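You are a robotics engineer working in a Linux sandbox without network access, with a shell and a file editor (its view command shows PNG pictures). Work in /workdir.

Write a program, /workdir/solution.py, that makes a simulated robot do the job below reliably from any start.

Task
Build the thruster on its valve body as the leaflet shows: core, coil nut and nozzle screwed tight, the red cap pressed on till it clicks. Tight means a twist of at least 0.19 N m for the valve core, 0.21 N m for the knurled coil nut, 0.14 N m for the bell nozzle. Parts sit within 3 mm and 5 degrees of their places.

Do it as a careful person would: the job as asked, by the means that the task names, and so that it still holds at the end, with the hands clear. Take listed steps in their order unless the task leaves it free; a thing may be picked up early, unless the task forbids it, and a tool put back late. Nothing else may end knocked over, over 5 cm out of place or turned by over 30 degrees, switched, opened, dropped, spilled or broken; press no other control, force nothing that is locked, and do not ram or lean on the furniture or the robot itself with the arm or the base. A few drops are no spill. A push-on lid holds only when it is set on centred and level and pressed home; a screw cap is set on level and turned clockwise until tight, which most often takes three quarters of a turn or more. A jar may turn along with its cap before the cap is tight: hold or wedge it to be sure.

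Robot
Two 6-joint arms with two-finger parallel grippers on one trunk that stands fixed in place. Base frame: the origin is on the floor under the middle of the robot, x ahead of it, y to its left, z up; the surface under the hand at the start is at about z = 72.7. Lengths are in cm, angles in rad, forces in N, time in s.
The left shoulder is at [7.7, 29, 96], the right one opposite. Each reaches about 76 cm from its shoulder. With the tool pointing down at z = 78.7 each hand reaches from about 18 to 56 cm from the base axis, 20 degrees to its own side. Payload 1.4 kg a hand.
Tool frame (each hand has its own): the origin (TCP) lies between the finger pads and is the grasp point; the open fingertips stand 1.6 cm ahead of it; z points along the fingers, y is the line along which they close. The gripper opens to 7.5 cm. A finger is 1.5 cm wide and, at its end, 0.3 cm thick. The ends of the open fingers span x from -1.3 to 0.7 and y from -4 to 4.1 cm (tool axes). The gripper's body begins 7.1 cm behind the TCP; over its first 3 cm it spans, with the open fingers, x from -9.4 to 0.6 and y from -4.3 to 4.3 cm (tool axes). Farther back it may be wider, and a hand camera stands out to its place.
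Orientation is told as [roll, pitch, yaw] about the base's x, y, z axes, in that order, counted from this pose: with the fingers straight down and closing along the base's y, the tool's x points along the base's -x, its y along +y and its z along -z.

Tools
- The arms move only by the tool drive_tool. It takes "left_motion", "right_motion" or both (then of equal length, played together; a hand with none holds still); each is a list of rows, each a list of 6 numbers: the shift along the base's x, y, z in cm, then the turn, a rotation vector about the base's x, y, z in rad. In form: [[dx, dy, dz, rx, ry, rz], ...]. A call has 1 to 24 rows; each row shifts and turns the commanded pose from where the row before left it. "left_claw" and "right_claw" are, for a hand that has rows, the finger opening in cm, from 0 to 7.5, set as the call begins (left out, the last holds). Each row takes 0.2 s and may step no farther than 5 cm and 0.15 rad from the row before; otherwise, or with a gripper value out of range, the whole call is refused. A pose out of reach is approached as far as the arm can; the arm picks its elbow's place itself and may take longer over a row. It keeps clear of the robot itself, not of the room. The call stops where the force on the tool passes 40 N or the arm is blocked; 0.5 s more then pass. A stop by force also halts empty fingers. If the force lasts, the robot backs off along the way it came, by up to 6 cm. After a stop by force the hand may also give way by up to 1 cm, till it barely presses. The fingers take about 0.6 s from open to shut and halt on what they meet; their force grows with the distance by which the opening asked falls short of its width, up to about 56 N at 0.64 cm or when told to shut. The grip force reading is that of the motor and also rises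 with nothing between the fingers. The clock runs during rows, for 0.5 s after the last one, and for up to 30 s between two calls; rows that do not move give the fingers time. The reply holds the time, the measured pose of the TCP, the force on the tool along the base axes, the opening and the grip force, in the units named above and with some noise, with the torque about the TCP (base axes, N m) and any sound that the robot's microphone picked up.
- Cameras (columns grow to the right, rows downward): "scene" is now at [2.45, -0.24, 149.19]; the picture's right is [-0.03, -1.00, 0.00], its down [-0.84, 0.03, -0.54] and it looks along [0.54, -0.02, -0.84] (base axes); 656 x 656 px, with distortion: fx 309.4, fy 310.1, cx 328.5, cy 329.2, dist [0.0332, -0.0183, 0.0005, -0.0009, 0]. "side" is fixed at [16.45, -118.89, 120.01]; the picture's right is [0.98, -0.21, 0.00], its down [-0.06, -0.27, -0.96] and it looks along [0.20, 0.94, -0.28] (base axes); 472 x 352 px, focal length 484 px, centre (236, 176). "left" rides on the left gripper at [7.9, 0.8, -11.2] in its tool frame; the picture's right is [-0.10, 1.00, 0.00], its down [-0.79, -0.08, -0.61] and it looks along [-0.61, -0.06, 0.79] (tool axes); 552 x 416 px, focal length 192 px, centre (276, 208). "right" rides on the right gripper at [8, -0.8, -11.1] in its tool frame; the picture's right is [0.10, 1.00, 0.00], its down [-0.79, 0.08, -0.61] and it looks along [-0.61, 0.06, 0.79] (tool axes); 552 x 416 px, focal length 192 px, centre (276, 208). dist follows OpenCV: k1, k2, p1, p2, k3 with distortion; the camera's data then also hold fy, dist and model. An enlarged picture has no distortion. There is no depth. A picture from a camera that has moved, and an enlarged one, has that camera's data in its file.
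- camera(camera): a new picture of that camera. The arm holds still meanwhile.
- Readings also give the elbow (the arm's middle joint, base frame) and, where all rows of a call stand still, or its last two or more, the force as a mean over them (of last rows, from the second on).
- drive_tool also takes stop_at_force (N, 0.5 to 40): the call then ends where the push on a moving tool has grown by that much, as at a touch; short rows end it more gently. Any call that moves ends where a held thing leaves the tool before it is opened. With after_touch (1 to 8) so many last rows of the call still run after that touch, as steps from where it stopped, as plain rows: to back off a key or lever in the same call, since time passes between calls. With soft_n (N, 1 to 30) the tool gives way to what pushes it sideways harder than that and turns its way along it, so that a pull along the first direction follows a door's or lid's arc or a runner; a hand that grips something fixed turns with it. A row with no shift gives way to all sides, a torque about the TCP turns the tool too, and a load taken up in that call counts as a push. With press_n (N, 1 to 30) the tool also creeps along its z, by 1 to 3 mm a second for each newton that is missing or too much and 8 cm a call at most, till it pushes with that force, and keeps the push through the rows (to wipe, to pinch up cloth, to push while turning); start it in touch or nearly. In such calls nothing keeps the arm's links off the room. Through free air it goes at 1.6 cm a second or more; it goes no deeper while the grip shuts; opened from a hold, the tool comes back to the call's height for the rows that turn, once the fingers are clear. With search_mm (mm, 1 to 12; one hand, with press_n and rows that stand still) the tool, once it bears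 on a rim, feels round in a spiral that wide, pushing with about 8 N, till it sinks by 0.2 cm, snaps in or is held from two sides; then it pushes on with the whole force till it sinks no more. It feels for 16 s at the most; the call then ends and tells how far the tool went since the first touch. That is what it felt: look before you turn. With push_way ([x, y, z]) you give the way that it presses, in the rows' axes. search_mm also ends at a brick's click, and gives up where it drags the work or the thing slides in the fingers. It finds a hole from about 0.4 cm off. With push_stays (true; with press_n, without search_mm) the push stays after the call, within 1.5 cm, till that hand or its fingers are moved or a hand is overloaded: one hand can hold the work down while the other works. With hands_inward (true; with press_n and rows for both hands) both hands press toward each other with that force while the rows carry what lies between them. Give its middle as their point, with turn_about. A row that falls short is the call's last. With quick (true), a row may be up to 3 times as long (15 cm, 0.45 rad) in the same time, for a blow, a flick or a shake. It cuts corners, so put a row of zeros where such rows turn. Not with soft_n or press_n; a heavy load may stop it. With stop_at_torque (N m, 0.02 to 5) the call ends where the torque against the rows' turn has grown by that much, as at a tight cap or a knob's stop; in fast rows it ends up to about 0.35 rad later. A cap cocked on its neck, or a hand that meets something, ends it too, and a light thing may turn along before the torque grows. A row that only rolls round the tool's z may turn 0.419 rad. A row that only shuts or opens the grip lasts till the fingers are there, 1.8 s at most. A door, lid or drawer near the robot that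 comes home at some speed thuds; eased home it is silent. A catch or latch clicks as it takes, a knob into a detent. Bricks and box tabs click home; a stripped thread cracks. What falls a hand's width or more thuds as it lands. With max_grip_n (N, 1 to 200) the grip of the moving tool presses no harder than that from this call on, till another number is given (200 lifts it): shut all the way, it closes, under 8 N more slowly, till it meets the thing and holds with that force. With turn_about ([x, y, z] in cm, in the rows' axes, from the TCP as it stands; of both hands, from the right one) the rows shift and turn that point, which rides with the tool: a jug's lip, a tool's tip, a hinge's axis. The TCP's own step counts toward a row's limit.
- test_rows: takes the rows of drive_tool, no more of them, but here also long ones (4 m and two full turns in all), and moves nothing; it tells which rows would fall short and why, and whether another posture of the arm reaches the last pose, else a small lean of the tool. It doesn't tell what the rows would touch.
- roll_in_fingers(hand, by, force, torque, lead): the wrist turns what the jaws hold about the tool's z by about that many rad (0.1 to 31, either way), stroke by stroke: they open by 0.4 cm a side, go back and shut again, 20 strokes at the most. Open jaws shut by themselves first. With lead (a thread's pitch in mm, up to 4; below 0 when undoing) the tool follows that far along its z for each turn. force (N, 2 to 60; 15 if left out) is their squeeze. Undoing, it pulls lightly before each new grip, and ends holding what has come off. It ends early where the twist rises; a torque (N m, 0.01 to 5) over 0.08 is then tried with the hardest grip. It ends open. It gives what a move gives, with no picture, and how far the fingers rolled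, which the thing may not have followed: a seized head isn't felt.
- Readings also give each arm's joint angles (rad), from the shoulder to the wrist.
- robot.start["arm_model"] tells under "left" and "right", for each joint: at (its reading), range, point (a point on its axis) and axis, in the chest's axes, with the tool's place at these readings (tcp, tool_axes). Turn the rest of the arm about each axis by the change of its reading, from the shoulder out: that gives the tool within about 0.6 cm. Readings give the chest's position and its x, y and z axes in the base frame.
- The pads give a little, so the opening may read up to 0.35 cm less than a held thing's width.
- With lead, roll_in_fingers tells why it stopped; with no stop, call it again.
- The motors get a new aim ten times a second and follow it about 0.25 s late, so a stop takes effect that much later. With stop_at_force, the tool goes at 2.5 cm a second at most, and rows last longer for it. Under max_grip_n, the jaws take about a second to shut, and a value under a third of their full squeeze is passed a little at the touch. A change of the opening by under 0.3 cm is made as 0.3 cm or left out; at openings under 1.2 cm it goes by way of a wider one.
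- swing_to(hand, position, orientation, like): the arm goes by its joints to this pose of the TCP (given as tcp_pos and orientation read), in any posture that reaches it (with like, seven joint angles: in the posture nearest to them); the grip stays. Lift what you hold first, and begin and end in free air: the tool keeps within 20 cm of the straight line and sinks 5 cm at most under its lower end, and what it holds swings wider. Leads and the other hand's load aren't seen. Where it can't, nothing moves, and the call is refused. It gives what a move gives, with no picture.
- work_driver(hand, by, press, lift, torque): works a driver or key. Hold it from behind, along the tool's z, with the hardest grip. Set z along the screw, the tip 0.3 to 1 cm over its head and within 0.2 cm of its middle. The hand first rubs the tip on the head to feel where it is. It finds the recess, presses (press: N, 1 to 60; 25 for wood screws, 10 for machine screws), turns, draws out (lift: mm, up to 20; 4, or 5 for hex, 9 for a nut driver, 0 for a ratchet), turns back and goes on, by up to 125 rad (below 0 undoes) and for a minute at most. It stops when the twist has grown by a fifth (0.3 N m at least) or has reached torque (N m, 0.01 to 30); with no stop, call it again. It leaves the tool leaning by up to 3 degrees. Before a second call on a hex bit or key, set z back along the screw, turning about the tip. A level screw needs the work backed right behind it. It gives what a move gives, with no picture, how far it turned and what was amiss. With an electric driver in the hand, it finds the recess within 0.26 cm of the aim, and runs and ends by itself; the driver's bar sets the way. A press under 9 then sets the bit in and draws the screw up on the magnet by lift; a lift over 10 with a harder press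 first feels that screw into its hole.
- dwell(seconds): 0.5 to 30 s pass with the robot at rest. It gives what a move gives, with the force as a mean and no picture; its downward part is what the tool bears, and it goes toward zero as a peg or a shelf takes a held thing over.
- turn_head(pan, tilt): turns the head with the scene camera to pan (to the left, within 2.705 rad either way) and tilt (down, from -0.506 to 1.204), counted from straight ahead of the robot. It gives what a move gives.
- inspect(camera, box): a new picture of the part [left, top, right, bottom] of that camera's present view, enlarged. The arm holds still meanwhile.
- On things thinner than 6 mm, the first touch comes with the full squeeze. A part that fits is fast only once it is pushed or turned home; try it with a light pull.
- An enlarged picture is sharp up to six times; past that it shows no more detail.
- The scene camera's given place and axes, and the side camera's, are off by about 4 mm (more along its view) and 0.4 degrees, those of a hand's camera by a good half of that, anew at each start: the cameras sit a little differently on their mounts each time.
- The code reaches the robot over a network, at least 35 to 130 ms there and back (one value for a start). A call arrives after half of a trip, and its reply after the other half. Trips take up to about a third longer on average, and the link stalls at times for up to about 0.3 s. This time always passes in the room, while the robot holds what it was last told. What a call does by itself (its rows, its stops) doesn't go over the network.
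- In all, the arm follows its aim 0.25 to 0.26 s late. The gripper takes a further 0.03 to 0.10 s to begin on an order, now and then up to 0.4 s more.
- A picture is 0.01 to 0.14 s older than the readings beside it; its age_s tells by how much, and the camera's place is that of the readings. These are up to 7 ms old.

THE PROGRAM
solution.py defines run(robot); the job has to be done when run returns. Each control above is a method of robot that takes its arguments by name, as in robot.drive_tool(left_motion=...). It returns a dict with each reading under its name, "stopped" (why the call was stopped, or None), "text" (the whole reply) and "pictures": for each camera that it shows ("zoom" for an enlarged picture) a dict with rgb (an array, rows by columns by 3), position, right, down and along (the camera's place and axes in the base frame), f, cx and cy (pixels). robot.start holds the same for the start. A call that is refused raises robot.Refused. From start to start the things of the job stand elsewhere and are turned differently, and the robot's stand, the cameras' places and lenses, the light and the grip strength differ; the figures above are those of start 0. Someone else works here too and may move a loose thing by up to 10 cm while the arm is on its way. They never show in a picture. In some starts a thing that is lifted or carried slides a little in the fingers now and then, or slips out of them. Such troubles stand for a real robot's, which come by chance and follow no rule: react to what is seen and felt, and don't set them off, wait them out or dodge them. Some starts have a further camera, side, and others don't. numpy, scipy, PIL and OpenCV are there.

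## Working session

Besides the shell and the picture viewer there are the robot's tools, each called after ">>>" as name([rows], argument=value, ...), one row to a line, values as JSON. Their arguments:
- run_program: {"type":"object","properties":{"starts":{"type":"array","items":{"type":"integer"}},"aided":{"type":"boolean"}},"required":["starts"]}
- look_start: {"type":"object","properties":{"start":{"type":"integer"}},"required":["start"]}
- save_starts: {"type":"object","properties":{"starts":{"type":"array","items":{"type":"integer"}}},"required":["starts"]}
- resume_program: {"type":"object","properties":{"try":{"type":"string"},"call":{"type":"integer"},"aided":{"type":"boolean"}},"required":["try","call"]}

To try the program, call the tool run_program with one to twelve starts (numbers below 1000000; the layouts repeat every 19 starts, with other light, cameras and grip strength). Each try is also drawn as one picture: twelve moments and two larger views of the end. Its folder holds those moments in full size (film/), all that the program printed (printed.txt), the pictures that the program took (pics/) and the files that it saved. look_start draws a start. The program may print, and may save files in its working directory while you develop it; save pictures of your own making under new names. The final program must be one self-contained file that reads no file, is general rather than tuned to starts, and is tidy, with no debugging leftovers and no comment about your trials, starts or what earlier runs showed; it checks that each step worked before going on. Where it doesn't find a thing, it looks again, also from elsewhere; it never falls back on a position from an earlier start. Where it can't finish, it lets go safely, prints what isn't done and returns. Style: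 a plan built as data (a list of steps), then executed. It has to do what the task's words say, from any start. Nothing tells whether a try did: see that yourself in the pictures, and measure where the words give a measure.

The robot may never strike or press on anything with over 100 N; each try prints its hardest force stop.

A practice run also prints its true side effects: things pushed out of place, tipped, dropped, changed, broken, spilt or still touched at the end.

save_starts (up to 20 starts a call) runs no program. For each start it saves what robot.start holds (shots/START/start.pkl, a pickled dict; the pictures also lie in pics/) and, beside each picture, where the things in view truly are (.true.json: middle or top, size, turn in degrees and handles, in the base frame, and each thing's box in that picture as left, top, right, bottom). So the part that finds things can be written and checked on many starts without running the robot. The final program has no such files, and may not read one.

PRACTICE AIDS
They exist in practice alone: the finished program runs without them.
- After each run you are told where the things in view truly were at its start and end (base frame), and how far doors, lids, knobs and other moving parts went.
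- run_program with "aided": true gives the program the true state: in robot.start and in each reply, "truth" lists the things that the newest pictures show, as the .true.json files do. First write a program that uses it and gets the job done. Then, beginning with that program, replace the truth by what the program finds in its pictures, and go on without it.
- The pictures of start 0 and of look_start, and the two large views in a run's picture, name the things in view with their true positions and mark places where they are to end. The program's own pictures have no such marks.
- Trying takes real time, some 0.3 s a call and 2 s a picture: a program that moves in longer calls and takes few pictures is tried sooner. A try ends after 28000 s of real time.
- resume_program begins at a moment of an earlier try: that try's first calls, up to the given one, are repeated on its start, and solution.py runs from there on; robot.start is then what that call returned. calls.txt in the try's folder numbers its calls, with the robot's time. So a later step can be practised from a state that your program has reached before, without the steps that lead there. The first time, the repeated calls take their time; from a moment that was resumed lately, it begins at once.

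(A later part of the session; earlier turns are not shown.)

```bash
cd /workdir && ls -la . src runs && cat src/p1_geometry.py
```

```text
.:
total 136
drwxr-xr-x  8 agent agent  4096 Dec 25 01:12 .
drwxr-xr-x 22 root  root   4096 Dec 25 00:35 ..
-rw-r--r--  1 agent agent   553 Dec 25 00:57 an2.py
-rw-r--r--  1 agent agent  1103 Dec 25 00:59 an3.py
-rw-r--r--  1 agent agent  1325 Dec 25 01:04 c1.py
-rw-r--r--  1 agent agent  1265 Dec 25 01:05 c2.py
-rw-r--r--  1 agent agent  2132 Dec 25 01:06 c3.py
-rw-r--r--  1 agent agent   794 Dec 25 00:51 e1.py
-rw-r--r--  1 agent agent  1048 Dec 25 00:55 e2.py
-rw-r--r--  1 agent agent  1787 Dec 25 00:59 e3.py
-rw-r--r--  1 agent agent  2331 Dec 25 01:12 e4.py
-rw-r--r--  1 agent agent  2969 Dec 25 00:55 explib.py
-rw-r--r--  1 agent agent  9329 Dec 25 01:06 fit0.py
-rw-r--r--  1 agent agent  1421 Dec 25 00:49 kin.py
-rw-r--r--  1 agent agent 17610 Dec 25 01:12 lib.py
-rw-r--r--  1 agent agent   583 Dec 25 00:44 mont.py
drwxr-xr-x  2 agent agent  4096 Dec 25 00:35 pics
drwxr-xr-x 30 agent agent  4096 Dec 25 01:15 runs
drwxr-xr-x 21 agent agent  4096 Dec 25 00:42 shots
-rw-r--r--  1 agent agent 19941 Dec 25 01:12 solution.py
drwxr-xr-x  2 agent agent  4096 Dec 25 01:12 src
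drwxr-xr-x  3 agent agent  4096 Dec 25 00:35 start0
drwxr-xr-x  2 agent agent  4096 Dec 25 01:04 v

runs:
total 120
drwxr-xr-x 30 agent agent 4096 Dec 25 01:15 .
drwxr-xr-x  8 agent agent 4096 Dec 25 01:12 ..
drwxr-xr-x  4 agent agent 4096 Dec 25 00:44 002_start0
drwxr-xr-x  4 agent agent 4096 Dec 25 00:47 003_start0
drwxr-xr-x  4 agent agent 4096 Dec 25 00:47 003_start1
drwxr-xr-x  4 agent agent 4096 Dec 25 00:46 003_start10
drwxr-xr-x  4 agent agent 4096 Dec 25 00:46 003_start11
drwxr-xr-x  4 agent agent 4096 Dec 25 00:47 003_start2
drwxr-xr-x  4 agent agent 4096 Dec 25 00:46 003_start3
drwxr-xr-x  4 agent agent 4096 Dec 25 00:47 003_start4
drwxr-xr-x  4 agent agent 4096 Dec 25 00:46 003_start5
drwxr-xr-x  4 agent agent 4096 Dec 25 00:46 003_start6
drwxr-xr-x  4 agent agent 4096 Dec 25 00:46 003_start7
drwxr-xr-x  4 agent agent 4096 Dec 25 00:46 003_start8
drwxr-xr-x  4 agent agent 4096 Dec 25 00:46 003_start9
drwxr-xr-x  4 agent agent 4096 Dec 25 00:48 004_start12
drwxr-xr-x  4 agent agent 4096 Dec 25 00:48 004_start13
drwxr-xr-x  4 agent agent 4096 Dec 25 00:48 004_start14
drwxr-xr-x  4 agent agent 4096 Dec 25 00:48 004_start15
drwxr-xr-x  4 agent agent 4096 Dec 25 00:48 004_start16
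drwxr-xr-x  4 agent agent 4096 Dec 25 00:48 004_start17
drwxr-xr-x  4 agent agent 4096 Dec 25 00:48 004_start18
drwxr-xr-x  4 agent agent 4096 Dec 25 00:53 005_start0
drwxr-xr-x  4 agent agent 4096 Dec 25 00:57 006_start0
drwxr-xr-x  4 agent agent 4096 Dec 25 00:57 006_start6
drwxr-xr-x  4 agent agent 4096 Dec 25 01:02 007_start0
drwxr-xr-x  4 agent agent 4096 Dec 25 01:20 008_start13
drwxr-xr-x  4 agent agent 4096 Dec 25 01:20 008_start14
drwxr-xr-x  4 agent agent 4096 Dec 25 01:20 008_start2
drwxr-xr-x  4 agent agent 4096 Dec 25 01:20 008_start5

src:
total 32
drwxr-xr-x 2 agent agent  4096 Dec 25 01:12 .
drwxr-xr-x 8 agent agent  4096 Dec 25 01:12 ..
-rw-r--r-- 1 agent agent  4365 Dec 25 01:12 p1_geometry.py
-rw-r--r-- 1 agent agent 13245 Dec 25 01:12 p2_vision.py
"""Builds the cold gas thruster on its valve body, step by step as the leaflet shows.

Lengths are in cm, angles in rad. A pose is a 4 x 4 matrix. A part's own frame has its
origin in the middle of its foot and z along its axis, pointing up once it is mounted.
"""
import itertools
from dataclasses import dataclass, field

import cv2
import numpy as np
from scipy.spatial.transform import Rotation

DEG = np.pi / 180
X, Y, Z = np.eye(3)


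class Trouble(Exception):
    """A step did not work out."""


# ------------------------------------------------------------------ geometry

def rot(vector):
    return cv2.Rodrigues(np.asarray(vector, float))[0]


def rotvec(matrix):
    return Rotation.from_matrix(matrix).as_rotvec()


def unit(vector):
    return vector / np.linalg.norm(vector, axis=-1, keepdims=True)


def pose(axes=np.eye(3), place=(0, 0, 0)):
    result = np.eye(4)
    result[:3, :3], result[:3, 3] = axes, place
    return result


def inverse(a):
    return pose(a[:3, :3].T, -a[:3, :3].T @ a[:3, 3])


def apply(a, points):
    return np.asarray(points, float) @ a[:3, :3].T + a[:3, 3]


def shifted(a, by):
    return pose(a[:3, :3], a[:3, 3] + by)


def turned(a, vector, about):
    turn = rot(vector)
    return pose(turn @ a[:3, :3], about + turn @ (a[:3, 3] - about))


def between(a, b, share):
    turn = rotvec(b[:3, :3] @ a[:3, :3].T)
    return pose(rot(share * turn) @ a[:3, :3], a[:3, 3] + share * (b[:3, 3] - a[:3, 3]))


def turn_onto(a, b):
    """The shortest rotation vector that takes direction a to direction b."""
    axis = np.cross(a, b)
    size = np.linalg.norm(axis)
    return axis / max(size, 1e-12) * np.arctan2(size, a @ b)


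def heading(vector):
    return np.arctan2(vector[1], vector[0])


# ------------------------------------------------------------------ kinematics

FINGERS_DOWN = np.diag([-1.0, 1.0, -1.0])
SHOULDER_OUT, UPPER_ARM, FOREARM, FOREARM_KINK, WRIST_LINK = 2.0, 26.4, 25.224, 0.2402, 7.4
WRIST_TO_TCP = np.array([4.4, 0.0, 16.63])
JOINT_LOW = np.array([-2.5, -1.536, 0.45, -1.536, -1.536, -2.059])
JOINT_HIGH = np.array([2.5, 2.059, 3.054, 1.536, 1.536, 2.059])


def attitude(azimuth, lean):
    """Tool axes with the fingers closing level and leaning from straight down to an azimuth."""
    return rot(azimuth * Z) @ rot(-lean * Y) @ FINGERS_DOWN


def forward(joints):
    """The tool's pose, counted from the arm's first axis at the shoulder's height."""
    swing, shoulder, elbow, pitch, sway, roll = joints
    fore, hand = shoulder + elbow - FOREARM_KINK, shoulder + elbow + pitch - np.pi
    out = SHOULDER_OUT + UPPER_ARM * np.sin(shoulder) + FOREARM * np.sin(fore) - WRIST_LINK * np.sin(hand)
    up = UPPER_ARM * np.cos(shoulder) + FOREARM * np.cos(fore) - WRIST_LINK * np.cos(hand)
    axes = rot(swing * Z) @ rot(hand * Y) @ rot(sway * X) @ rot(roll * Z) @ FINGERS_DOWN
    return pose(axes, np.array([out * np.cos(swing), out * np.sin(swing), up]) + axes @ WRIST_TO_TCP)


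def backward(poses):
    """Joint angles for one pose or an array of poses; too far away, the elbow is straight."""
    axes = poses[..., :3, :3]
    wrist = poses[..., :3, 3] - axes @ WRIST_TO_TCP
    swing = np.arctan2(wrist[..., 1], wrist[..., 0])
    cos, sin = np.cos(swing)[..., None], np.sin(swing)[..., None]
    m = axes @ FINGERS_DOWN
    radial, sideways = cos * m[..., 0, :] + sin * m[..., 1, :], cos * m[..., 1, :] - sin * m[..., 0, :]
    hand = np.arctan2(radial[..., 2], m[..., 2, 2])
    sway = -np.arcsin(np.clip(sideways[..., 2], -1, 1))
    roll = np.arctan2(sideways[..., 0], sideways[..., 1])
    out = np.hypot(wrist[..., 0], wrist[..., 1]) + WRIST_LINK * np.sin(hand) - SHOULDER_OUT
    up = wrist[..., 2] + WRIST_LINK * np.cos(hand)
    bend = np.arccos(np.clip((out ** 2 + up ** 2 - UPPER_ARM ** 2 - FOREARM ** 2) / (2 * UPPER_ARM * FOREARM), -1, 1))
    shoulder = np.arctan2(out, up) - np.arctan2(FOREARM * np.sin(bend), UPPER_ARM + FOREARM * np.cos(bend))
    elbow = bend + FOREARM_KINK
    return np.stack([swing, shoulder, elbow, hand + np.pi - shoulder - elbow, sway, roll], -1)


def twist(a, b):
    """Shift and turn that take pose a to pose b."""
    return np.r_[b[:3, 3] - a[:3, 3], rotvec(b[:3, :3] @ a[:3, :3].T)]


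def jacobian(joints):
    here = forward(joints)
    return np.array([twist(here, forward(joints + step)) for step in 1e-4 * np.eye(6)]).T / 1e-4
```

```bash
cd /workdir && cat src/p2_vision.py && cat e4.py
```

```text
# ------------------------------------------------------------------ shapes

SIGHT_STEPS = np.r_[np.arange(0.06, 1.0, 0.08), np.arange(1.0, 4.0, 0.15), np.arange(4.0, 14.0, 0.35)]


def sight_lines(points, eye):
    return points[:, None] + SIGHT_STEPS[:, None] * unit(eye - points)[:, None]


class Shape:
    """A thing as a camera sees it: turned solids and blocks, and the rings and lines on them.

    A turned solid is (x, y, outside, inside), each side a list of (radius, z) from the foot up.
    A ring is (x, y, radius, z), a line two points, a block its lowest and its highest corner.
    """

    def __init__(self, solids=(), rings=(), blocks=(), lines=()):
        self.solids = [(x, y, np.array(outside, float), np.array(inside, float).reshape(-1, 2))
                       for x, y, outside, inside in solids]
        self.rings = np.array(rings, float).reshape(-1, 4)
        self.blocks = np.array(blocks, float).reshape(-1, 2, 3)
        self.lines = np.array(lines, float).reshape(-1, 2, 3)
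        self.flanks = [(x, y, *a, *b) for x, y, outside, _ in self.solids
                       for a, b in zip(outside, outside[1:]) if b[1] - a[1] > 0.55]

    def carrying(self, other, height):
        solids = [(x, y, outside + (0, height), inside + (0, height)) for x, y, outside, inside in other.solids]
        return Shape(self.solids + solids, np.vstack([self.rings, other.rings + (0, 0, 0, height)]),
                     self.blocks, self.lines)

    def contains(self, points, slack=0.03):
        hit = np.zeros(points.shape[:-1], bool)
        for x, y, outside, inside in self.solids:
            near = (points[..., 2] > outside[0, 1] + slack) & (points[..., 2] < outside[-1, 1] - slack)
            chosen = points[near]
            radius, z = np.hypot(chosen[:, 0] - x, chosen[:, 1] - y), chosen[:, 2]
            solid = radius < np.interp(z, outside[:, 1], outside[:, 0]) - slack
            if len(inside):
                solid &= radius > np.interp(z, inside[:, 1], inside[:, 0], -1, -1) + slack
            hit[near] |= solid
        for low, high in self.blocks:
            hit |= ((points > low + slack) & (points < high - slack)).all(-1)
        return hit

    def edges(self, eye):
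        """Points on the edges that can be seen from the eye, and the edges' directions there."""
        points, directions, lines = [], [], list(self.lines)
        for x, y, radius, z in self.rings:
            count = int(10 + 14 * radius)
            angle = heading(eye - (x, y, 0)) + (np.arange(count) + 0.5) * 2 * np.pi / count
            cos, sin = np.cos(angle), np.sin(angle)
            points.append(np.c_[x + radius * cos, y + radius * sin, np.full(count, z)])
            directions.append(np.c_[-sin, cos, np.zeros(count)])
        for x, y, r1, z1, r2, z2 in self.flanks:
            grazing = (r1 + (r2 - r1) / (z2 - z1) * (eye[2] - z1)) / np.hypot(eye[0] - x, eye[1] - y)
            for side in (-1, 1) if abs(grazing) < 0.95 else ():
                angle = heading(eye - (x, y, 0)) + side * np.arccos(grazing)
                lines.append(np.array([(x + r * np.cos(angle), y + r * np.sin(angle), z)
                                       for r, z in ((r1, z1), (r2, z2))]))
        for a, b in lines:
            count = int(min(3 + 3 * np.linalg.norm(b - a), 14))
            points.append(a + (np.arange(1, count + 1) / (count + 1))[:, None] * (b - a))
            directions.append(np.tile(unit(b - a), (count, 1)))
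        points, directions = np.vstack(points), np.vstack(directions)
        seen = ~self.contains(sight_lines(points, eye)).any(1)
        return points[seen], directions[seen]


def turned_shape(outside, inside, rings):
    return Shape([(0, 0, outside, inside)], [(0, 0, radius, z) for radius, z in rings])


def valve_body():
    def rim(x, y, z):
        corners = [(-x, -y, z), (x, -y, z), (x, y, z), (-x, y, z)]
        return list(zip(corners, corners[1:] + corners[:1]))

    signs = list(itertools.product((-1, 1), repeat=2))
    screws = [(3.6 * a, 5.1 * b) for a, b in signs]
    boss = (0, 0, [(1.41, 3.2), (1.41, 4.45), (1.345, 4.55)], [(1.05, 3.3), (1.05, 4.47), (1.11, 4.55)])
    return Shape(solids=[boss] + [(x, y, [(0.39, 0.9), (0.39, 1.4)], []) for x, y in screws],
                 rings=[(0, 0, 1.345, 4.55), (0, 0, 1.11, 4.55)]
                 + [(x, y, radius, 1.4) for x, y in screws for radius in (0.195, 0.385)],
                 blocks=[((-4.42, -5.92, 0), (4.42, 5.92, 0.96)), ((-2.14, -2.14, 0), (2.14, 2.14, 3.26))],
                 lines=rim(4.42, 5.92, 0.96) + rim(2.14, 2.14, 3.26)
                 + [((2.14 * a, 2.14 * b, 1.0), (2.14 * a, 2.14 * b, 3.2)) for a, b in signs])


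BODY = valve_body()
FILTER = turned_shape([(0.88, 0), (1.0, 0.12), (1.0, 2.48), (0.88, 2.6)], [],
                      [(0.88, 0), (1.0, 0.12), (1.0, 2.48), (0.88, 2.6)])
CORE = turned_shape([(2.08, 0), (2.18, 0.1), (2.18, 3.2), (2.08, 3.3), (0.8, 3.301), (0.8, 6.34),
                     (0.6, 6.341), (0.6, 7.94), (0.4, 7.941), (0.4, 9.1)], [(1.6, 0), (1.47, 0.15), (1.47, 2.6)],
                    [(2.08, 0), (1.47, 0.15), (2.18, 0.3), (2.18, 2.7), (2.18, 3.2), (0.8, 6.34),
                     (0.6, 7.94), (0.4, 9.1)])
COIL = turned_shape([(1.95, 0), (2.0, 0.05), (2.0, 2.75), (1.95, 2.8)],
                    [(0.99, 0), (0.85, 0.15), (0.85, 2.65), (0.99, 2.8)],
                    [(2.0, 0.05), (0.99, 0), (1.95, 2.8), (0.99, 2.8), (0.85, 2.65)])
SHIELD = turned_shape([(2.4, 0), (2.4, 1.85), (2.36, 1.9)], [(2.06, 0), (2.06, 1.5), (0.86, 1.501), (0.86, 1.9)],
                      [(2.4, 0), (2.06, 0), (2.36, 1.9), (0.87, 1.9)])
NUT = turned_shape([(1.42, 0), (1.5, 0.08), (1.5, 1.27), (1.42, 1.35)], [(0.65, 0), (0.65, 1.35)],
                   [(1.5, 0.08), (0.65, 0), (1.42, 1.35), (0.65, 1.35)])
NOZZLE = turned_shape([(1.15, 0), (1.23, 0.08), (1.23, 1.36), (0.53, 1.93), (1.35, 3.5), (1.86, 4.6),
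                       (1.9, 4.61), (1.9, 5.42), (1.82, 5.5)], [(0.3, 2.2), (1.68, 5.5)],
                      [(1.23, 0.08), (0.45, 0), (1.23, 1.36), (1.9, 4.6), (1.9, 5.42), (1.68, 5.5)])
CAP = turned_shape([(2.25, 0), (2.3, 0.05), (2.3, 1.5), (2.18, 1.62)], [(1.95, 0), (1.95, 1.1)],
                   [(2.3, 0.05), (1.95, 0), (2.3, 1.5), (2.18, 1.62)])


# ------------------------------------------------------------------ pictures

EDGE_BINS = 8


@dataclass
class Match:
    """Where a shape stands in a camera's frame, and how much of its outline the picture bears out."""
    pose: np.ndarray
    quality: float


class Picture:
    def __init__(self, shot):
        self.rgb, self.focal = np.asarray(shot["rgb"], np.uint8), shot["f"]
        self.centre = np.array([shot["cx"], shot["cy"]], float)
        self.size = np.array(self.rgb.shape[1::-1])
        axes = np.array([shot["right"], shot["down"], shot["along"]]).T
        self.pose = pose(Rotation.from_matrix(axes).as_matrix(), shot["position"])
        self.soft = cv2.GaussianBlur(self.rgb.astype(np.float32), (0, 0), 0.8)
        self.grain = 1.5 + 1.5 * np.median(np.linalg.norm(np.diff(self.soft[::4], axis=1), axis=2))
        self.edge_maps = {}

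    def pixels(self, points):
        return points[..., :2] / np.maximum(points[..., 2:], 0.1) * self.focal + self.centre

    def rays(self, pixels):
        return np.concatenate([(pixels - self.centre) / self.focal, np.ones_like(pixels[..., :1])], -1)

    def outline(self, shape, where, cover=None):
        """A shape's visible edge points in the camera's frame, their pixels and their normals."""
        points, directions = shape.edges(inverse(where)[:3, 3])
        points, directions = apply(where, points), directions @ where[:3, :3].T
        pixels = self.pixels(points)
        along = unit(self.pixels(points + 1e-3 * directions) - pixels + 1e-12)
        keep = ((pixels > 2) & (pixels < self.size - 2)).all(1)
        if cover:
            keep &= ~cover(sight_lines(points, np.zeros(3))).any(1)
        return points[keep], pixels[keep], along[keep, ::-1] * (-1, 1)

    def nearest_edges(self, pixels, normals, spread):
        """For each pixel: the way along its normal to the likeliest edge, and how clear that is."""
        steps = np.arange(-int(2.5 * spread + 2), int(2.5 * spread + 2) + 0.1, 0.5)
        strips = []
        for aside in (-1.5, 0.0, 1.5):
            at = pixels[:, None] + steps[:, None] * normals[:, None] + aside * (normals[:, ::-1] * (1, -1))[:, None]
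            at = (at - 0.5).astype(np.float32)
            strips.append(cv2.remap(self.soft, at[..., 0], at[..., 1], cv2.INTER_LINEAR, None, cv2.BORDER_REPLICATE))
        mean = sum(strips) / 3
        across = np.linalg.norm(mean[:, 2:] - mean[:, :-2], axis=2)
        along = np.linalg.norm(strips[2] - strips[0], axis=2)[:, 2:-2] / 3
        before, peak, after = across[:, :-2], across[:, 1:-1], across[:, 2:]
        crest = (peak > before) & (peak >= after)
        offset = steps[2:-2] + crest * 0.25 * (before - after) / np.minimum(before - 2 * peak + after, -1e-6)
        clear = crest * peak ** 2 / (peak ** 2 + 4 * along ** 2 + self.grain ** 2)
        best = np.arange(len(pixels)), (clear * peak ** 0.3 * np.exp(-0.5 * (offset / spread) ** 2)).argmax(1)
        return offset[best], clear[best]

    def edge_map(self, shrink):
        """How clearly an edge of each direction runs near each pixel of the shrunk picture."""
        if shrink not in self.edge_maps:
            small = cv2.resize(self.soft, None, fx=1 / shrink, fy=1 / shrink, interpolation=cv2.INTER_AREA)
            du, dv = (cv2.Sobel(small, cv2.CV_32F, *order) / 8 for order in ((1, 0), (0, 1)))
            uu, uv, vv = (du * du).sum(2), (du * dv).sum(2), (dv * dv).sum(2)
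            energy = uu + vv
            clear = energy / (energy + 2 * self.grain ** 2 + 0.5 * cv2.blur(energy, (7, 7)))
            maps = []
            for angle in np.arange(EDGE_BINS) * np.pi / EDGE_BINS:
                cos, sin = float(np.cos(angle)), float(np.sin(angle))
                share = (cos * cos * uu + 2 * cos * sin * uv + sin * sin * vv) / (energy + 1e-6)
                maps.append(cv2.GaussianBlur(cv2.dilate(clear * share ** 4, np.ones((3, 3))), (0, 0), 0.7))
            self.edge_maps[shrink] = maps
        return self.edge_maps[shrink]

    def slide(self, shape, where, reach, cover=None):
        """Slides the outline over the picture, by up to reach pixels, to where it meets most edges."""
        points, pixels, normals = self.outline(shape, where, cover)
        if len(points) < 20:
            return Match(where, 0.0)
        shrink = int(np.clip(pixels.std(0).max() / 14, 1, 4))
        maps, span = self.edge_map(shrink), int(reach / shrink) + 1
        bins = np.round(np.arctan2(normals[:, 1], normals[:, 0]) * EDGE_BINS / np.pi).astype(int) % EDGE_BINS
        score = np.zeros((2 * span + 1, 2 * span + 1), np.float32)
        for (u, v), index in zip((pixels / shrink).astype(int), bins):
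            top, left = max(span - v, 0), max(span - u, 0)
            patch = maps[index][v - span + top:v + span + 1, u - span + left:u + span + 1]
            score[top:top + patch.shape[0], left:left + patch.shape[1]] += patch
        row, column = np.unravel_index(score.argmax(), score.shape)
        middle = points.mean(0)
        towards = self.rays(self.pixels(middle) + shrink * np.array([column - span, row - span]))
        return Match(pose(rot(turn_onto(middle, towards))) @ where, float(score.max()) / len(points))

    def fit(self, shape, where, cover=None, loose=(0.5, 4 * DEG), axes=None, spreads=(4, 3, 2, 1.5, 1, 1)):
        """Draws the outline onto the picture's edges. loose tells how far the shape may be off its
        place and, in turn, off the given axes."""
        start, axes = where, where[:3, :3] if axes is None else axes
        firm = np.repeat(1 / np.square(loose), 3)
        for spread in spreads:
            points, pixels, normals = self.outline(shape, where, cover)
            if len(points) < 20:
                return Match(where, 0.0)
            offset, clear = self.nearest_edges(pixels, normals, spread)
            middle = points.mean(0)
            slope = np.c_[normals, -(normals * (pixels - self.centre)).sum(1) / self.focal] * self.focal / points[:, 2:]
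            slopes = np.c_[slope, np.cross(points - middle, slope)]
            home = np.r_[apply(start @ inverse(where), middle) - middle, rotvec(axes @ where[:3, :3].T)]
            step = np.zeros(6)
            for _ in range(4):
                weight = clear / (1 + ((slopes @ step - offset) / (0.6 * spread)) ** 2) / (1.5 * spread) ** 2
                step = np.linalg.solve(slopes.T @ (weight[:, None] * slopes) + np.diag(firm),
                                       slopes.T @ (weight * offset) + firm * home)
            where = shifted(turned(where, step[3:], middle), step[:3])
        return Match(where, float(np.mean(clear * np.exp(-0.5 * (slopes @ step - offset) ** 2))))

    def locate(self, shape, guesses, reach, cover=None, loose=(0.5, 4 * DEG), tries=3):
        slid = sorted((self.slide(shape, guess, reach, cover) for guess in guesses), key=lambda m: -m.quality)
        return max((self.fit(shape, m.pose, cover, loose) for m in slid[:tries]), key=lambda m: m.quality)


import pickle
def run(robot):
    s=robot.start
    base={'left':np.array([6,30,96.]),'right':np.array([6,-30,96.])}
    def read(r,h): return pose(Rotation.from_euler('xyz',r[h+'_orientation']).as_matrix()@FINGERS_DOWN,r[h+'_tcp_pos'])
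    cmd={h:read(s,h) for h in base}
    cam={h:inverse(cmd[h])@Picture(s['pictures'][h]).pose for h in base}
    B={2:(46.8,4.3),5:(50.9,3.7),13:(51.3,-1.2),14:(47.1,3.5)}
    f=[t for t in s['truth'] if 'filter' in t['name']][0]['centre'][0]
    b=np.array([*B[{41.2:2,25.1:5,52.1:13,52.5:14}[f]],74.5])
    log=[]
    def move(h,T,step=4):
        q0=backward(shifted(cmd[h],-base[h]));q1=backward(shifted(T,-base[h]))
        t=twist(cmd[h],T);n=int(max(2,np.linalg.norm(t[:3])/3,np.linalg.norm(t[3:])/.11,np.abs(q1-q0).max()/.09)+1)
        P=[cmd[h]]+[shifted(forward(q0+(q1-q0)*k/n),base[h]) for k in range(1,n+1)]
        rows=[twist(a,c).tolist() for a,c in zip(P,P[1:])];cmd[h]=T
        for i in range(0,n,24): r=robot.drive_tool(**{h+'_motion':rows[i:i+24]})
        return r
    g=np.random.default_rng(1)
    for h in base: move(h,pose(attitude(np.sign(base[h][1])*.9,.2),[24,np.sign(base[h][1])*50,100]))
    for h in base:
        az0=heading(b-base[h]);k=0
        while k<26:
            az=az0+g.uniform(-1.7,1.7);lean=g.uniform(-.5,1.1);dist=g.uniform(15,30)
            R=attitude(az,lean)@rot(g.normal()*.15*Z)
            dirn=R@unit(np.array([g.uniform(-.3,.25),g.uniform(-.4,.4),1]))
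            T=pose(R,b-dist*dirn-R@cam[h][:3,3])
            q=backward(shifted(T,-base[h]))
            if (q<JOINT_LOW+.15).any() or (q>JOINT_HIGH-.15).any():continue
            if T[2,3]<84 or (T@cam[h])[2,3]<84 or T[0,3]>b[0]+2 or apply(T,[-4,0,-16])[0]<24 or apply(T,[-4,0,-16])[0]>b[0]+3:continue
            k+=1
            mid=between(cmd[h],T,.5)
            r=move(h,T)
            x=apply(inverse(read(r,h)@cam[h]),b);u,v=x[:2]/x[2]*192.2+[276,208];w=min(192.2*17/x[2]+50,400)
            u=np.clip(u,w/2,552-w/2);v=np.clip(v,w*.38,416-w*.38)
            z=robot.inspect(camera=h,box=[int(u-w/2),int(v-w*.377),int(u+w/2),int(v+w*.377)])
            log.append((h,T,{k:v for k,v in r.items() if k!='pictures'},z['pictures']['zoom']))
        move(h,pose(attitude(np.sign(base[h][1])*.9,.2),[24,np.sign(base[h][1])*50,100]))
    pickle.dump((b,cam,log),open('log.pkl','wb'))
```

```bash
cd /workdir && cat fit0.py mont.py && ls runs/008_start2 runs/008_start2/film && cat runs/008_start2/calls.txt | head -20
```

```text
import numpy as np, cv2, json
from PIL import Image
from scipy.spatial.transform import Rotation as Rot
from scipy.optimize import least_squares
from scipy.ndimage import map_coordinates
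def rv(v): return Rot.from_rotvec(v).as_matrix()
def lg(R): return Rot.from_matrix(R).as_rotvec()
def load(p):
    c=json.load(open(p+'.json'));c={k:(np.array(v) if isinstance(v,list) else v) for k,v in c.items()}
    c['rgb']=np.array(Image.open(p+'.png').convert('RGB'));c['R']=np.array([c['right'],c['down'],c['along']]).T
    u,_,v=np.linalg.svd(c['R']);c['R']=u@v
    return c
def proj(c,P,C=None,R=None):
    X=(P-(c['position'] if C is None else C))@(c['R'] if R is None else R)
    return X[...,:2]/X[...,2:]*c['f']+[c['cx'],c['cy']]
def grid(p,out,box=None,s=3):
    im=Image.open(p+'.png').convert('RGB')
    if box is None: box=(0,0,im.width,im.height)
    a=np.array(im.crop(box).resize(((box[2]-box[0])*s,(box[3]-box[1])*s),Image.BICUBIC))
    return a

def samples(shape, eye, n=36):
    """shape: dict rings [(cx,cy,r,z)], sides [(cx,cy,r1,z1,r2,z2)], lines [(p,q)]"""
    P,T,K=[],[],[];k=0
    for cx,cy,r,z in shape.get('rings',[]):
        m=n if (cx==0 and cy==0) else 12
        a=np.arctan2(eye[1]-cy,eye[0]-cx)+(np.arange(m)+.5)*2*np.pi/m
        P.append(np.c_[cx+r*np.cos(a),cy+r*np.sin(a),np.full(m,z)]);T.append(np.c_[-np.sin(a),np.cos(a),0*a]);K+=[k]*m;k+=1
    for cx,cy,r1,z1,r2,z2 in shape.get('sides',[]):
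        d=np.hypot(eye[0]-cx,eye[1]-cy);a0=np.arctan2(eye[1]-cy,eye[0]-cx)
        c=np.clip((r1+(r2-r1)/(z2-z1)*(eye[2]-z1))/d,-1,1)
        m=6;s=((np.arange(m)+1)/(m+1))[:,None]
        for sg in (-1,1):
            a=a0+sg*np.arccos(c)
            p=np.array([cx+r1*np.cos(a),cy+r1*np.sin(a),z1]);q=np.array([cx+r2*np.cos(a),cy+r2*np.sin(a),z2])
            P.append(p+s*(q-p));T.append(np.tile(q-p,(m,1)));K+=[k]*m
        k+=1
    for p,q in shape.get('lines',[]):
        p,q=np.array(p,float),np.array(q,float);m=12;s=((np.arange(m)+1)/(m+1))[:,None]
        P.append(p+s*(q-p));T.append(np.tile(q-p,(m,1)));K+=[k]*m;k+=1
    return np.vstack(P),np.vstack(T),np.array(K)
STEPS=np.r_[np.arange(.06,3,.08),np.arange(3,10,.2)]
def hidden(shape,P,eye,eps=.03):
    d=eye-P;d/=np.linalg.norm(d,axis=1)[:,None]
    X=P[:,None]+STEPS[None,:,None]*d[:,None]
    h=np.zeros(X.shape[:2],bool)
    for cx,cy,outer,inner in shape.get('lathes',[]):
        r=np.hypot(X[...,0]-cx,X[...,1]-cy);o=np.array(outer)
        m=(X[...,2]>o[0,1]+eps)&(X[...,2]<o[-1,1]-eps)&(r<np.interp(X[...,2],o[:,1],o[:,0])-eps)
        if inner is not None:
            i=np.array(inner);m&=r>np.interp(X[...,2],i[:,1],i[:,0],left=-1,right=-1)+eps
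        h|=m
    for lo,hi in shape.get('boxes',[]):
        h|=((X>np.array(lo)+eps)&(X<np.array(hi)-eps)).all(-1)
    return h.any(1)
def smooth(c):
    if 'sm' not in c: c['sm']=cv2.GaussianBlur(c['rgb'].astype(np.float32),(0,0),0.7)
    return c['sm']
def search(c,uv,nrm,reach,sig):
    im=smooth(c);s=np.arange(-reach-1,reach+1.01,.5);tan=np.c_[nrm[:,1],-nrm[:,0]]
    pr=0
    for t in (-1.5,0,1.5):
        X=(uv[:,None]+s[None,:,None]*nrm[:,None]+t*tan[:,None]-.5).astype(np.float32)
        pr=pr+cv2.remap(im,X[...,0],X[...,1],cv2.INTER_LINEAR,borderMode=cv2.BORDER_REPLICATE)/3
    g=np.linalg.norm(pr[:,2:]-pr[:,:-2],axis=2);s=s[1:-1]
    a,b,cc=g[:,:-2],g[:,1:-1],g[:,2:];pk=(b>a)&(b>=cc)
    pos=s[1:-1]+.25*(a-cc)/np.minimum(a-2*b+cc,-1e-6)*pk
    sc=pk*b**2/(b**2+8**2)*b**.3*np.exp(-.5*(pos/sig)**2)
    k=sc.argmax(1);i=np.arange(len(uv))
    bb=b[i,k]
    return pos[i,k],pk[i,k]*bb**2/(bb**2+6**2)
def view(c,shape,C,R):
    P,T,K=samples(shape,C)
    uv=proj(c,P,C,R);t=proj(c,P+1e-3*T/np.linalg.norm(T,axis=1)[:,None],C,R)-uv
    t/=np.linalg.norm(t,axis=1)[:,None];nrm=np.c_[-t[:,1],t[:,0]]
    H,W=c['rgb'].shape[:2]
    ok=~hidden(shape,P,C)&(uv>3).all(1)&(uv<[W-3,H-3]).all(1)
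    return P,uv,nrm,ok,K
def overlay(c,shape,C,R,s=2,crop=True,pad=15):
    P,T,K=samples(shape,C,90);ok=~hidden(shape,P,C);uv=proj(c,P[ok],C,R)
    im=cv2.resize(c['rgb'],None,fx=s,fy=s,interpolation=cv2.INTER_CUBIC)
    for u,v in uv*s: cv2.circle(im,(int((u-.5)*16),int((v-.5)*16)),14,(255,0,255) if shape.get('green') is None else (0,255,0),-1,cv2.LINE_AA,4)
    if crop:
        lo=np.maximum((uv.min(0)-pad)*s,0).astype(int);hi=((uv.max(0)+pad)*s).astype(int)
        im=im[lo[1]:hi[1],lo[0]:hi[0]]
    return im
def calib(builder,par,free,cams,poses,sched=(6,4,3,2,1.5,1,1,.8),verbose=True):
    """joint fit of the shape parameters and camera poses (C,R in the object's frame)"""
    par=dict(par);poses=[(C.copy(),R.copy()) for C,R in poses]
    for sig in sched:
        sh=builder(**par);obs=[]
        for c,(C,R) in zip(cams,poses):
            P,uv,nrm,ok,K=view(c,sh,C,R);d,w=search(c,uv,nrm,int(2.5*sig+1),sig)
            obs.append((uv+d[:,None]*nrm,nrm,w*ok,K))
        def unpack(x):
            p=dict(par)
            for i,k in enumerate(free):p[k]=par[k]+x[i]
            y=x[len(free):].reshape(-1,6)
            return p,[(C+a[:3],rv(a[3:]/10)@R) for (C,R),a in zip(poses,y)]
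        def res(x):
            p,ps=unpack(x);sh=builder(**p);out=[x[:len(free)]*2,x[len(free):]*.05]
            for c,(C,R),(tg,nrm,w,K) in zip(cams,ps,obs):
                out.append(np.sqrt(w)*((proj(c,samples(sh,C)[0],C,R)-tg)*nrm).sum(1))
            return np.concatenate(out)
        r=least_squares(res,np.zeros(len(free)+6*len(cams)),loss='cauchy',f_scale=sig/2,max_nfev=6,diff_step=None)
        par,poses=unpack(r.x)
    if verbose:
        print({k:round(float(v),3) for k,v in par.items()})
        print(' rms',[round(float(np.sqrt(np.average(((proj(c,samples(builder(**par),C)[0],C,R)-tg)*n).sum(1)**2,weights=w))),2) for c,(C,R),(tg,n,w,K) in zip(cams,poses,obs)])
    return par,poses
def rect(a,b,z): 
    p=[(-a,-b,z),(a,-b,z),(a,b,z),(-a,b,z)];return [(p[i],p[(i+1)%4]) for i in range(4)]
def body(px=4.5,py=6,ph=1.0,sx=3.6,sy=5.1,sh=.45,sr=.39,sk=.19,bx=2.15,by=2.15,bh=3.4,ro=1.4,rt=1.35,ri=1.04,rc=1.12,top=4.6,bev=.05):
    S=[(x*sx,y*sy) for x in (-1,1) for y in (-1,1)]
    return dict(rings=[(x,y,sk,ph+sh) for x,y in S]+[(x,y,sr,ph+sh) for x,y in S]+[(0,0,rt,top),(0,0,rc,top)],
      sides=[(0,0,ro,bh,ro,top-.1)],
      lines=rect(px-bev,py-bev,ph-bev)+rect(bx-bev,by-bev,bh-bev)+[((x*(bx-bev),y*(by-bev),ph),(x*(bx-bev),y*(by-bev),bh)) for x in(-1,1) for y in (-1,1)],
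      boxes=[((-px+bev,-py+bev,0),(px-bev,py-bev,ph-bev)),((-bx+bev,-by+bev,0),(bx-bev,by-bev,bh-bev))],
      lathes=[(0,0,[(ro,bh-bev),(ro,top-.1),(rt,top)],[(ri,bh),(ri,top-.1),(rc,top)])]+[(x,y,[(sr,ph-.1),(sr,ph+sh)],None) for x,y in S])
def pnp(c,P,uv):
    K=np.array([[c['f'],0,c['cx']],[0,c['f'],c['cy']],[0,0,1.]])
    ok,r,t=cv2.solvePnP(np.array(P,float),np.array(uv,float),K,None,flags=cv2.SOLVEPNP_SQPNP)
    R=cv2.Rodrigues(r)[0].T;return -R@t.ravel(),R

def lathe(outer,inner=None,rings=(),sides=None):
    sd=[(0,0,*outer[i],*outer[i+1]) for i in range(len(outer)-1) if outer[i+1][1]-outer[i][1]>.35]
    return dict(rings=[(0,0,r,z) for r,z in rings],sides=sd,lathes=[(0,0,outer,inner)])
def core(R=2.1,c=.1,h=3.4,g=2.85,k0=.45,rb=1.45,rc=1.6,cb=.15,r1=.75,z1=6.7,r2=.6,z2=8.2,r3=.4,H=9.1):
    return lathe([(R-c,0),(R,c),(R,h-c),(R-c,h),(r1,h+1e-3),(r1,z1),(r2,z1+1e-3),(r2,z2),(r3,z2+1e-3),(r3,H)],[(rc,0),(rb,cb),(rb,2.6)],
       [(R-c,0),(rb,cb),(R,k0),(R,g),(R,h-c),(r1,z1),(r2,z2),(r3,H)])
def nozzle(rk=1.25,zk=1.5,rt=.55,zt=2.2,rm=1.25,zm=3.5,rb=1.8,zb=4.7,R=1.9,c=.08,H=5.5,ri=1.72):
    return lathe([(rk-.08,0),(rk,.08),(rk,zk),(rt,zt),(rm,zm),(rb,zb),(R,zb+.01),(R,H-c),(R-c,H)],[(.3,zt),(ri,H)],
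       [(rk,.08),(rk,zk),(R,zb),(R,H-c),(ri,H)])
def ring(R=2.,H=2.8,c=.1,rh=.8,rc=.95,ch=.15):
    return lathe([(R-c,0),(R,c),(R,H-c),(R-c,H)],[(rh,0),(rh,H-ch),(rc,H)] if rh else None,[(R,c),(R-c,H),(R,H-c)]+([(rc,H),(rh,H-ch)] if rh else []))
def frame(z):
    z=z/np.linalg.norm(z);x=np.cross([0.3,1,.1],z);x/=np.linalg.norm(x);return np.c_[x,np.cross(z,x),z]
def back(c,uv,z):
    d=c['R']@[(uv[0]-c['cx'])/c['f'],(uv[1]-c['cy'])/c['f'],1];return c['position']+d*(z-c['position'][2])/d[2]
def rel(c,o,M): return M.T@(c['position']-o),M.T@c['R']
def defaults(f):
    import inspect
    return {k:v.default for k,v in inspect.signature(f).parameters.items()}
def two(c,a,za,b,zb,L):
    A,B=back(c,a,72.7+za),back(c,b,72.7+zb);s=L/np.linalg.norm(B-A)
    A=c['position']+(A-c['position'])*s;B=c['position']+(B-c['position'])*s
    return rel(c,A,frame(B-A))

def refine(c,sh,C,R,sched=(6,4,3,2,1.5,1,1)):
    for sig in sched:
        P,uv,nrm,ok,K=view(c,sh,C,R);P,uv,nrm=P[ok],uv[ok],nrm[ok]
        d,w=search(c,uv,nrm,int(2.5*sig+1),sig)
        o=P.mean(0)
        def mv(x): Q=rv(x[3:]/5);return o+Q@(C-o)+x[:3],Q@R
        J=np.array([((proj(c,P,*mv(1e-4*e))-uv)*nrm).sum(1)/1e-4 for e in np.eye(6)]).T
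        x=np.zeros(6)
        for _ in range(4):
            W=w/(1+((J@x-d)/(.6*sig))**2)
            x=np.linalg.solve(J.T@(W[:,None]*J)+np.eye(6)*4*sig**2,J.T@(W*d))
        C,R=mv(x)
    return (w*np.exp(-.5*(J@x-d)**2/.7**2)).mean(),C,R
def multi(c,sh,C,R,n=40,seed=0,amp=1.):
    g=np.random.default_rng(seed);out=[]
    for i in range(n):
        Q=rv(g.normal(size=3)*.05*amp);d=np.linalg.norm(C)
        out.append(refine(c,sh,Q@(C+R@(g.normal(size=3)*[.1,.1,.03*d]*amp)),Q@R))
    return max(out,key=lambda o:o[0])[1:]
import sys
from PIL import Image
def mont(files,out,cols=2,scale=1.0):
    ims=[Image.open(f).convert('RGB') if isinstance(f,str) else Image.fromarray(f) for f in files]
    if scale!=1: ims=[i.resize((int(i.width*scale),int(i.height*scale)),Image.LANCZOS) for i in ims]
    w=max(i.width for i in ims);h=max(i.height for i in ims)
    rows=(len(ims)+cols-1)//cols
    M=Image.new('RGB',(w*cols,h*rows))
    for k,i in enumerate(ims): M.paste(i,((k%cols)*w,(k//cols)*h))
    M.save(out)
if __name__=='__main__':
    mont(sys.argv[4:],sys.argv[1],int(sys.argv[2]),float(sys.argv[3]))
runs/008_start2:
calls.txt
film
film.png
log.pkl
pics
printed.txt
solution.py

runs/008_start2/film:
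00_0s.png
01_17s.png
02_27s.png
03_51s.png
04_62s.png
05_79s.png
06_94s.png
07_112s.png
08_126s.png
09_154s.png
10_175s.png
11_203s.png
1 2.4 s drive_tool
2 6.1 s drive_tool
3 11.5 s drive_tool
4 12.8 s drive_tool
5 12.9 s inspect
6 14.8 s drive_tool
7 14.8 s inspect
8 16.9 s drive_tool
9 17.0 s inspect
10 22.1 s drive_tool
11 22.2 s inspect
12 23.8 s drive_tool
13 23.8 s inspect
14 27.5 s drive_tool
15 27.5 s inspect
16 30.3 s drive_tool
17 30.3 s inspect
18 32.3 s drive_tool
19 32.3 s inspect
20 37.7 s drive_tool
```

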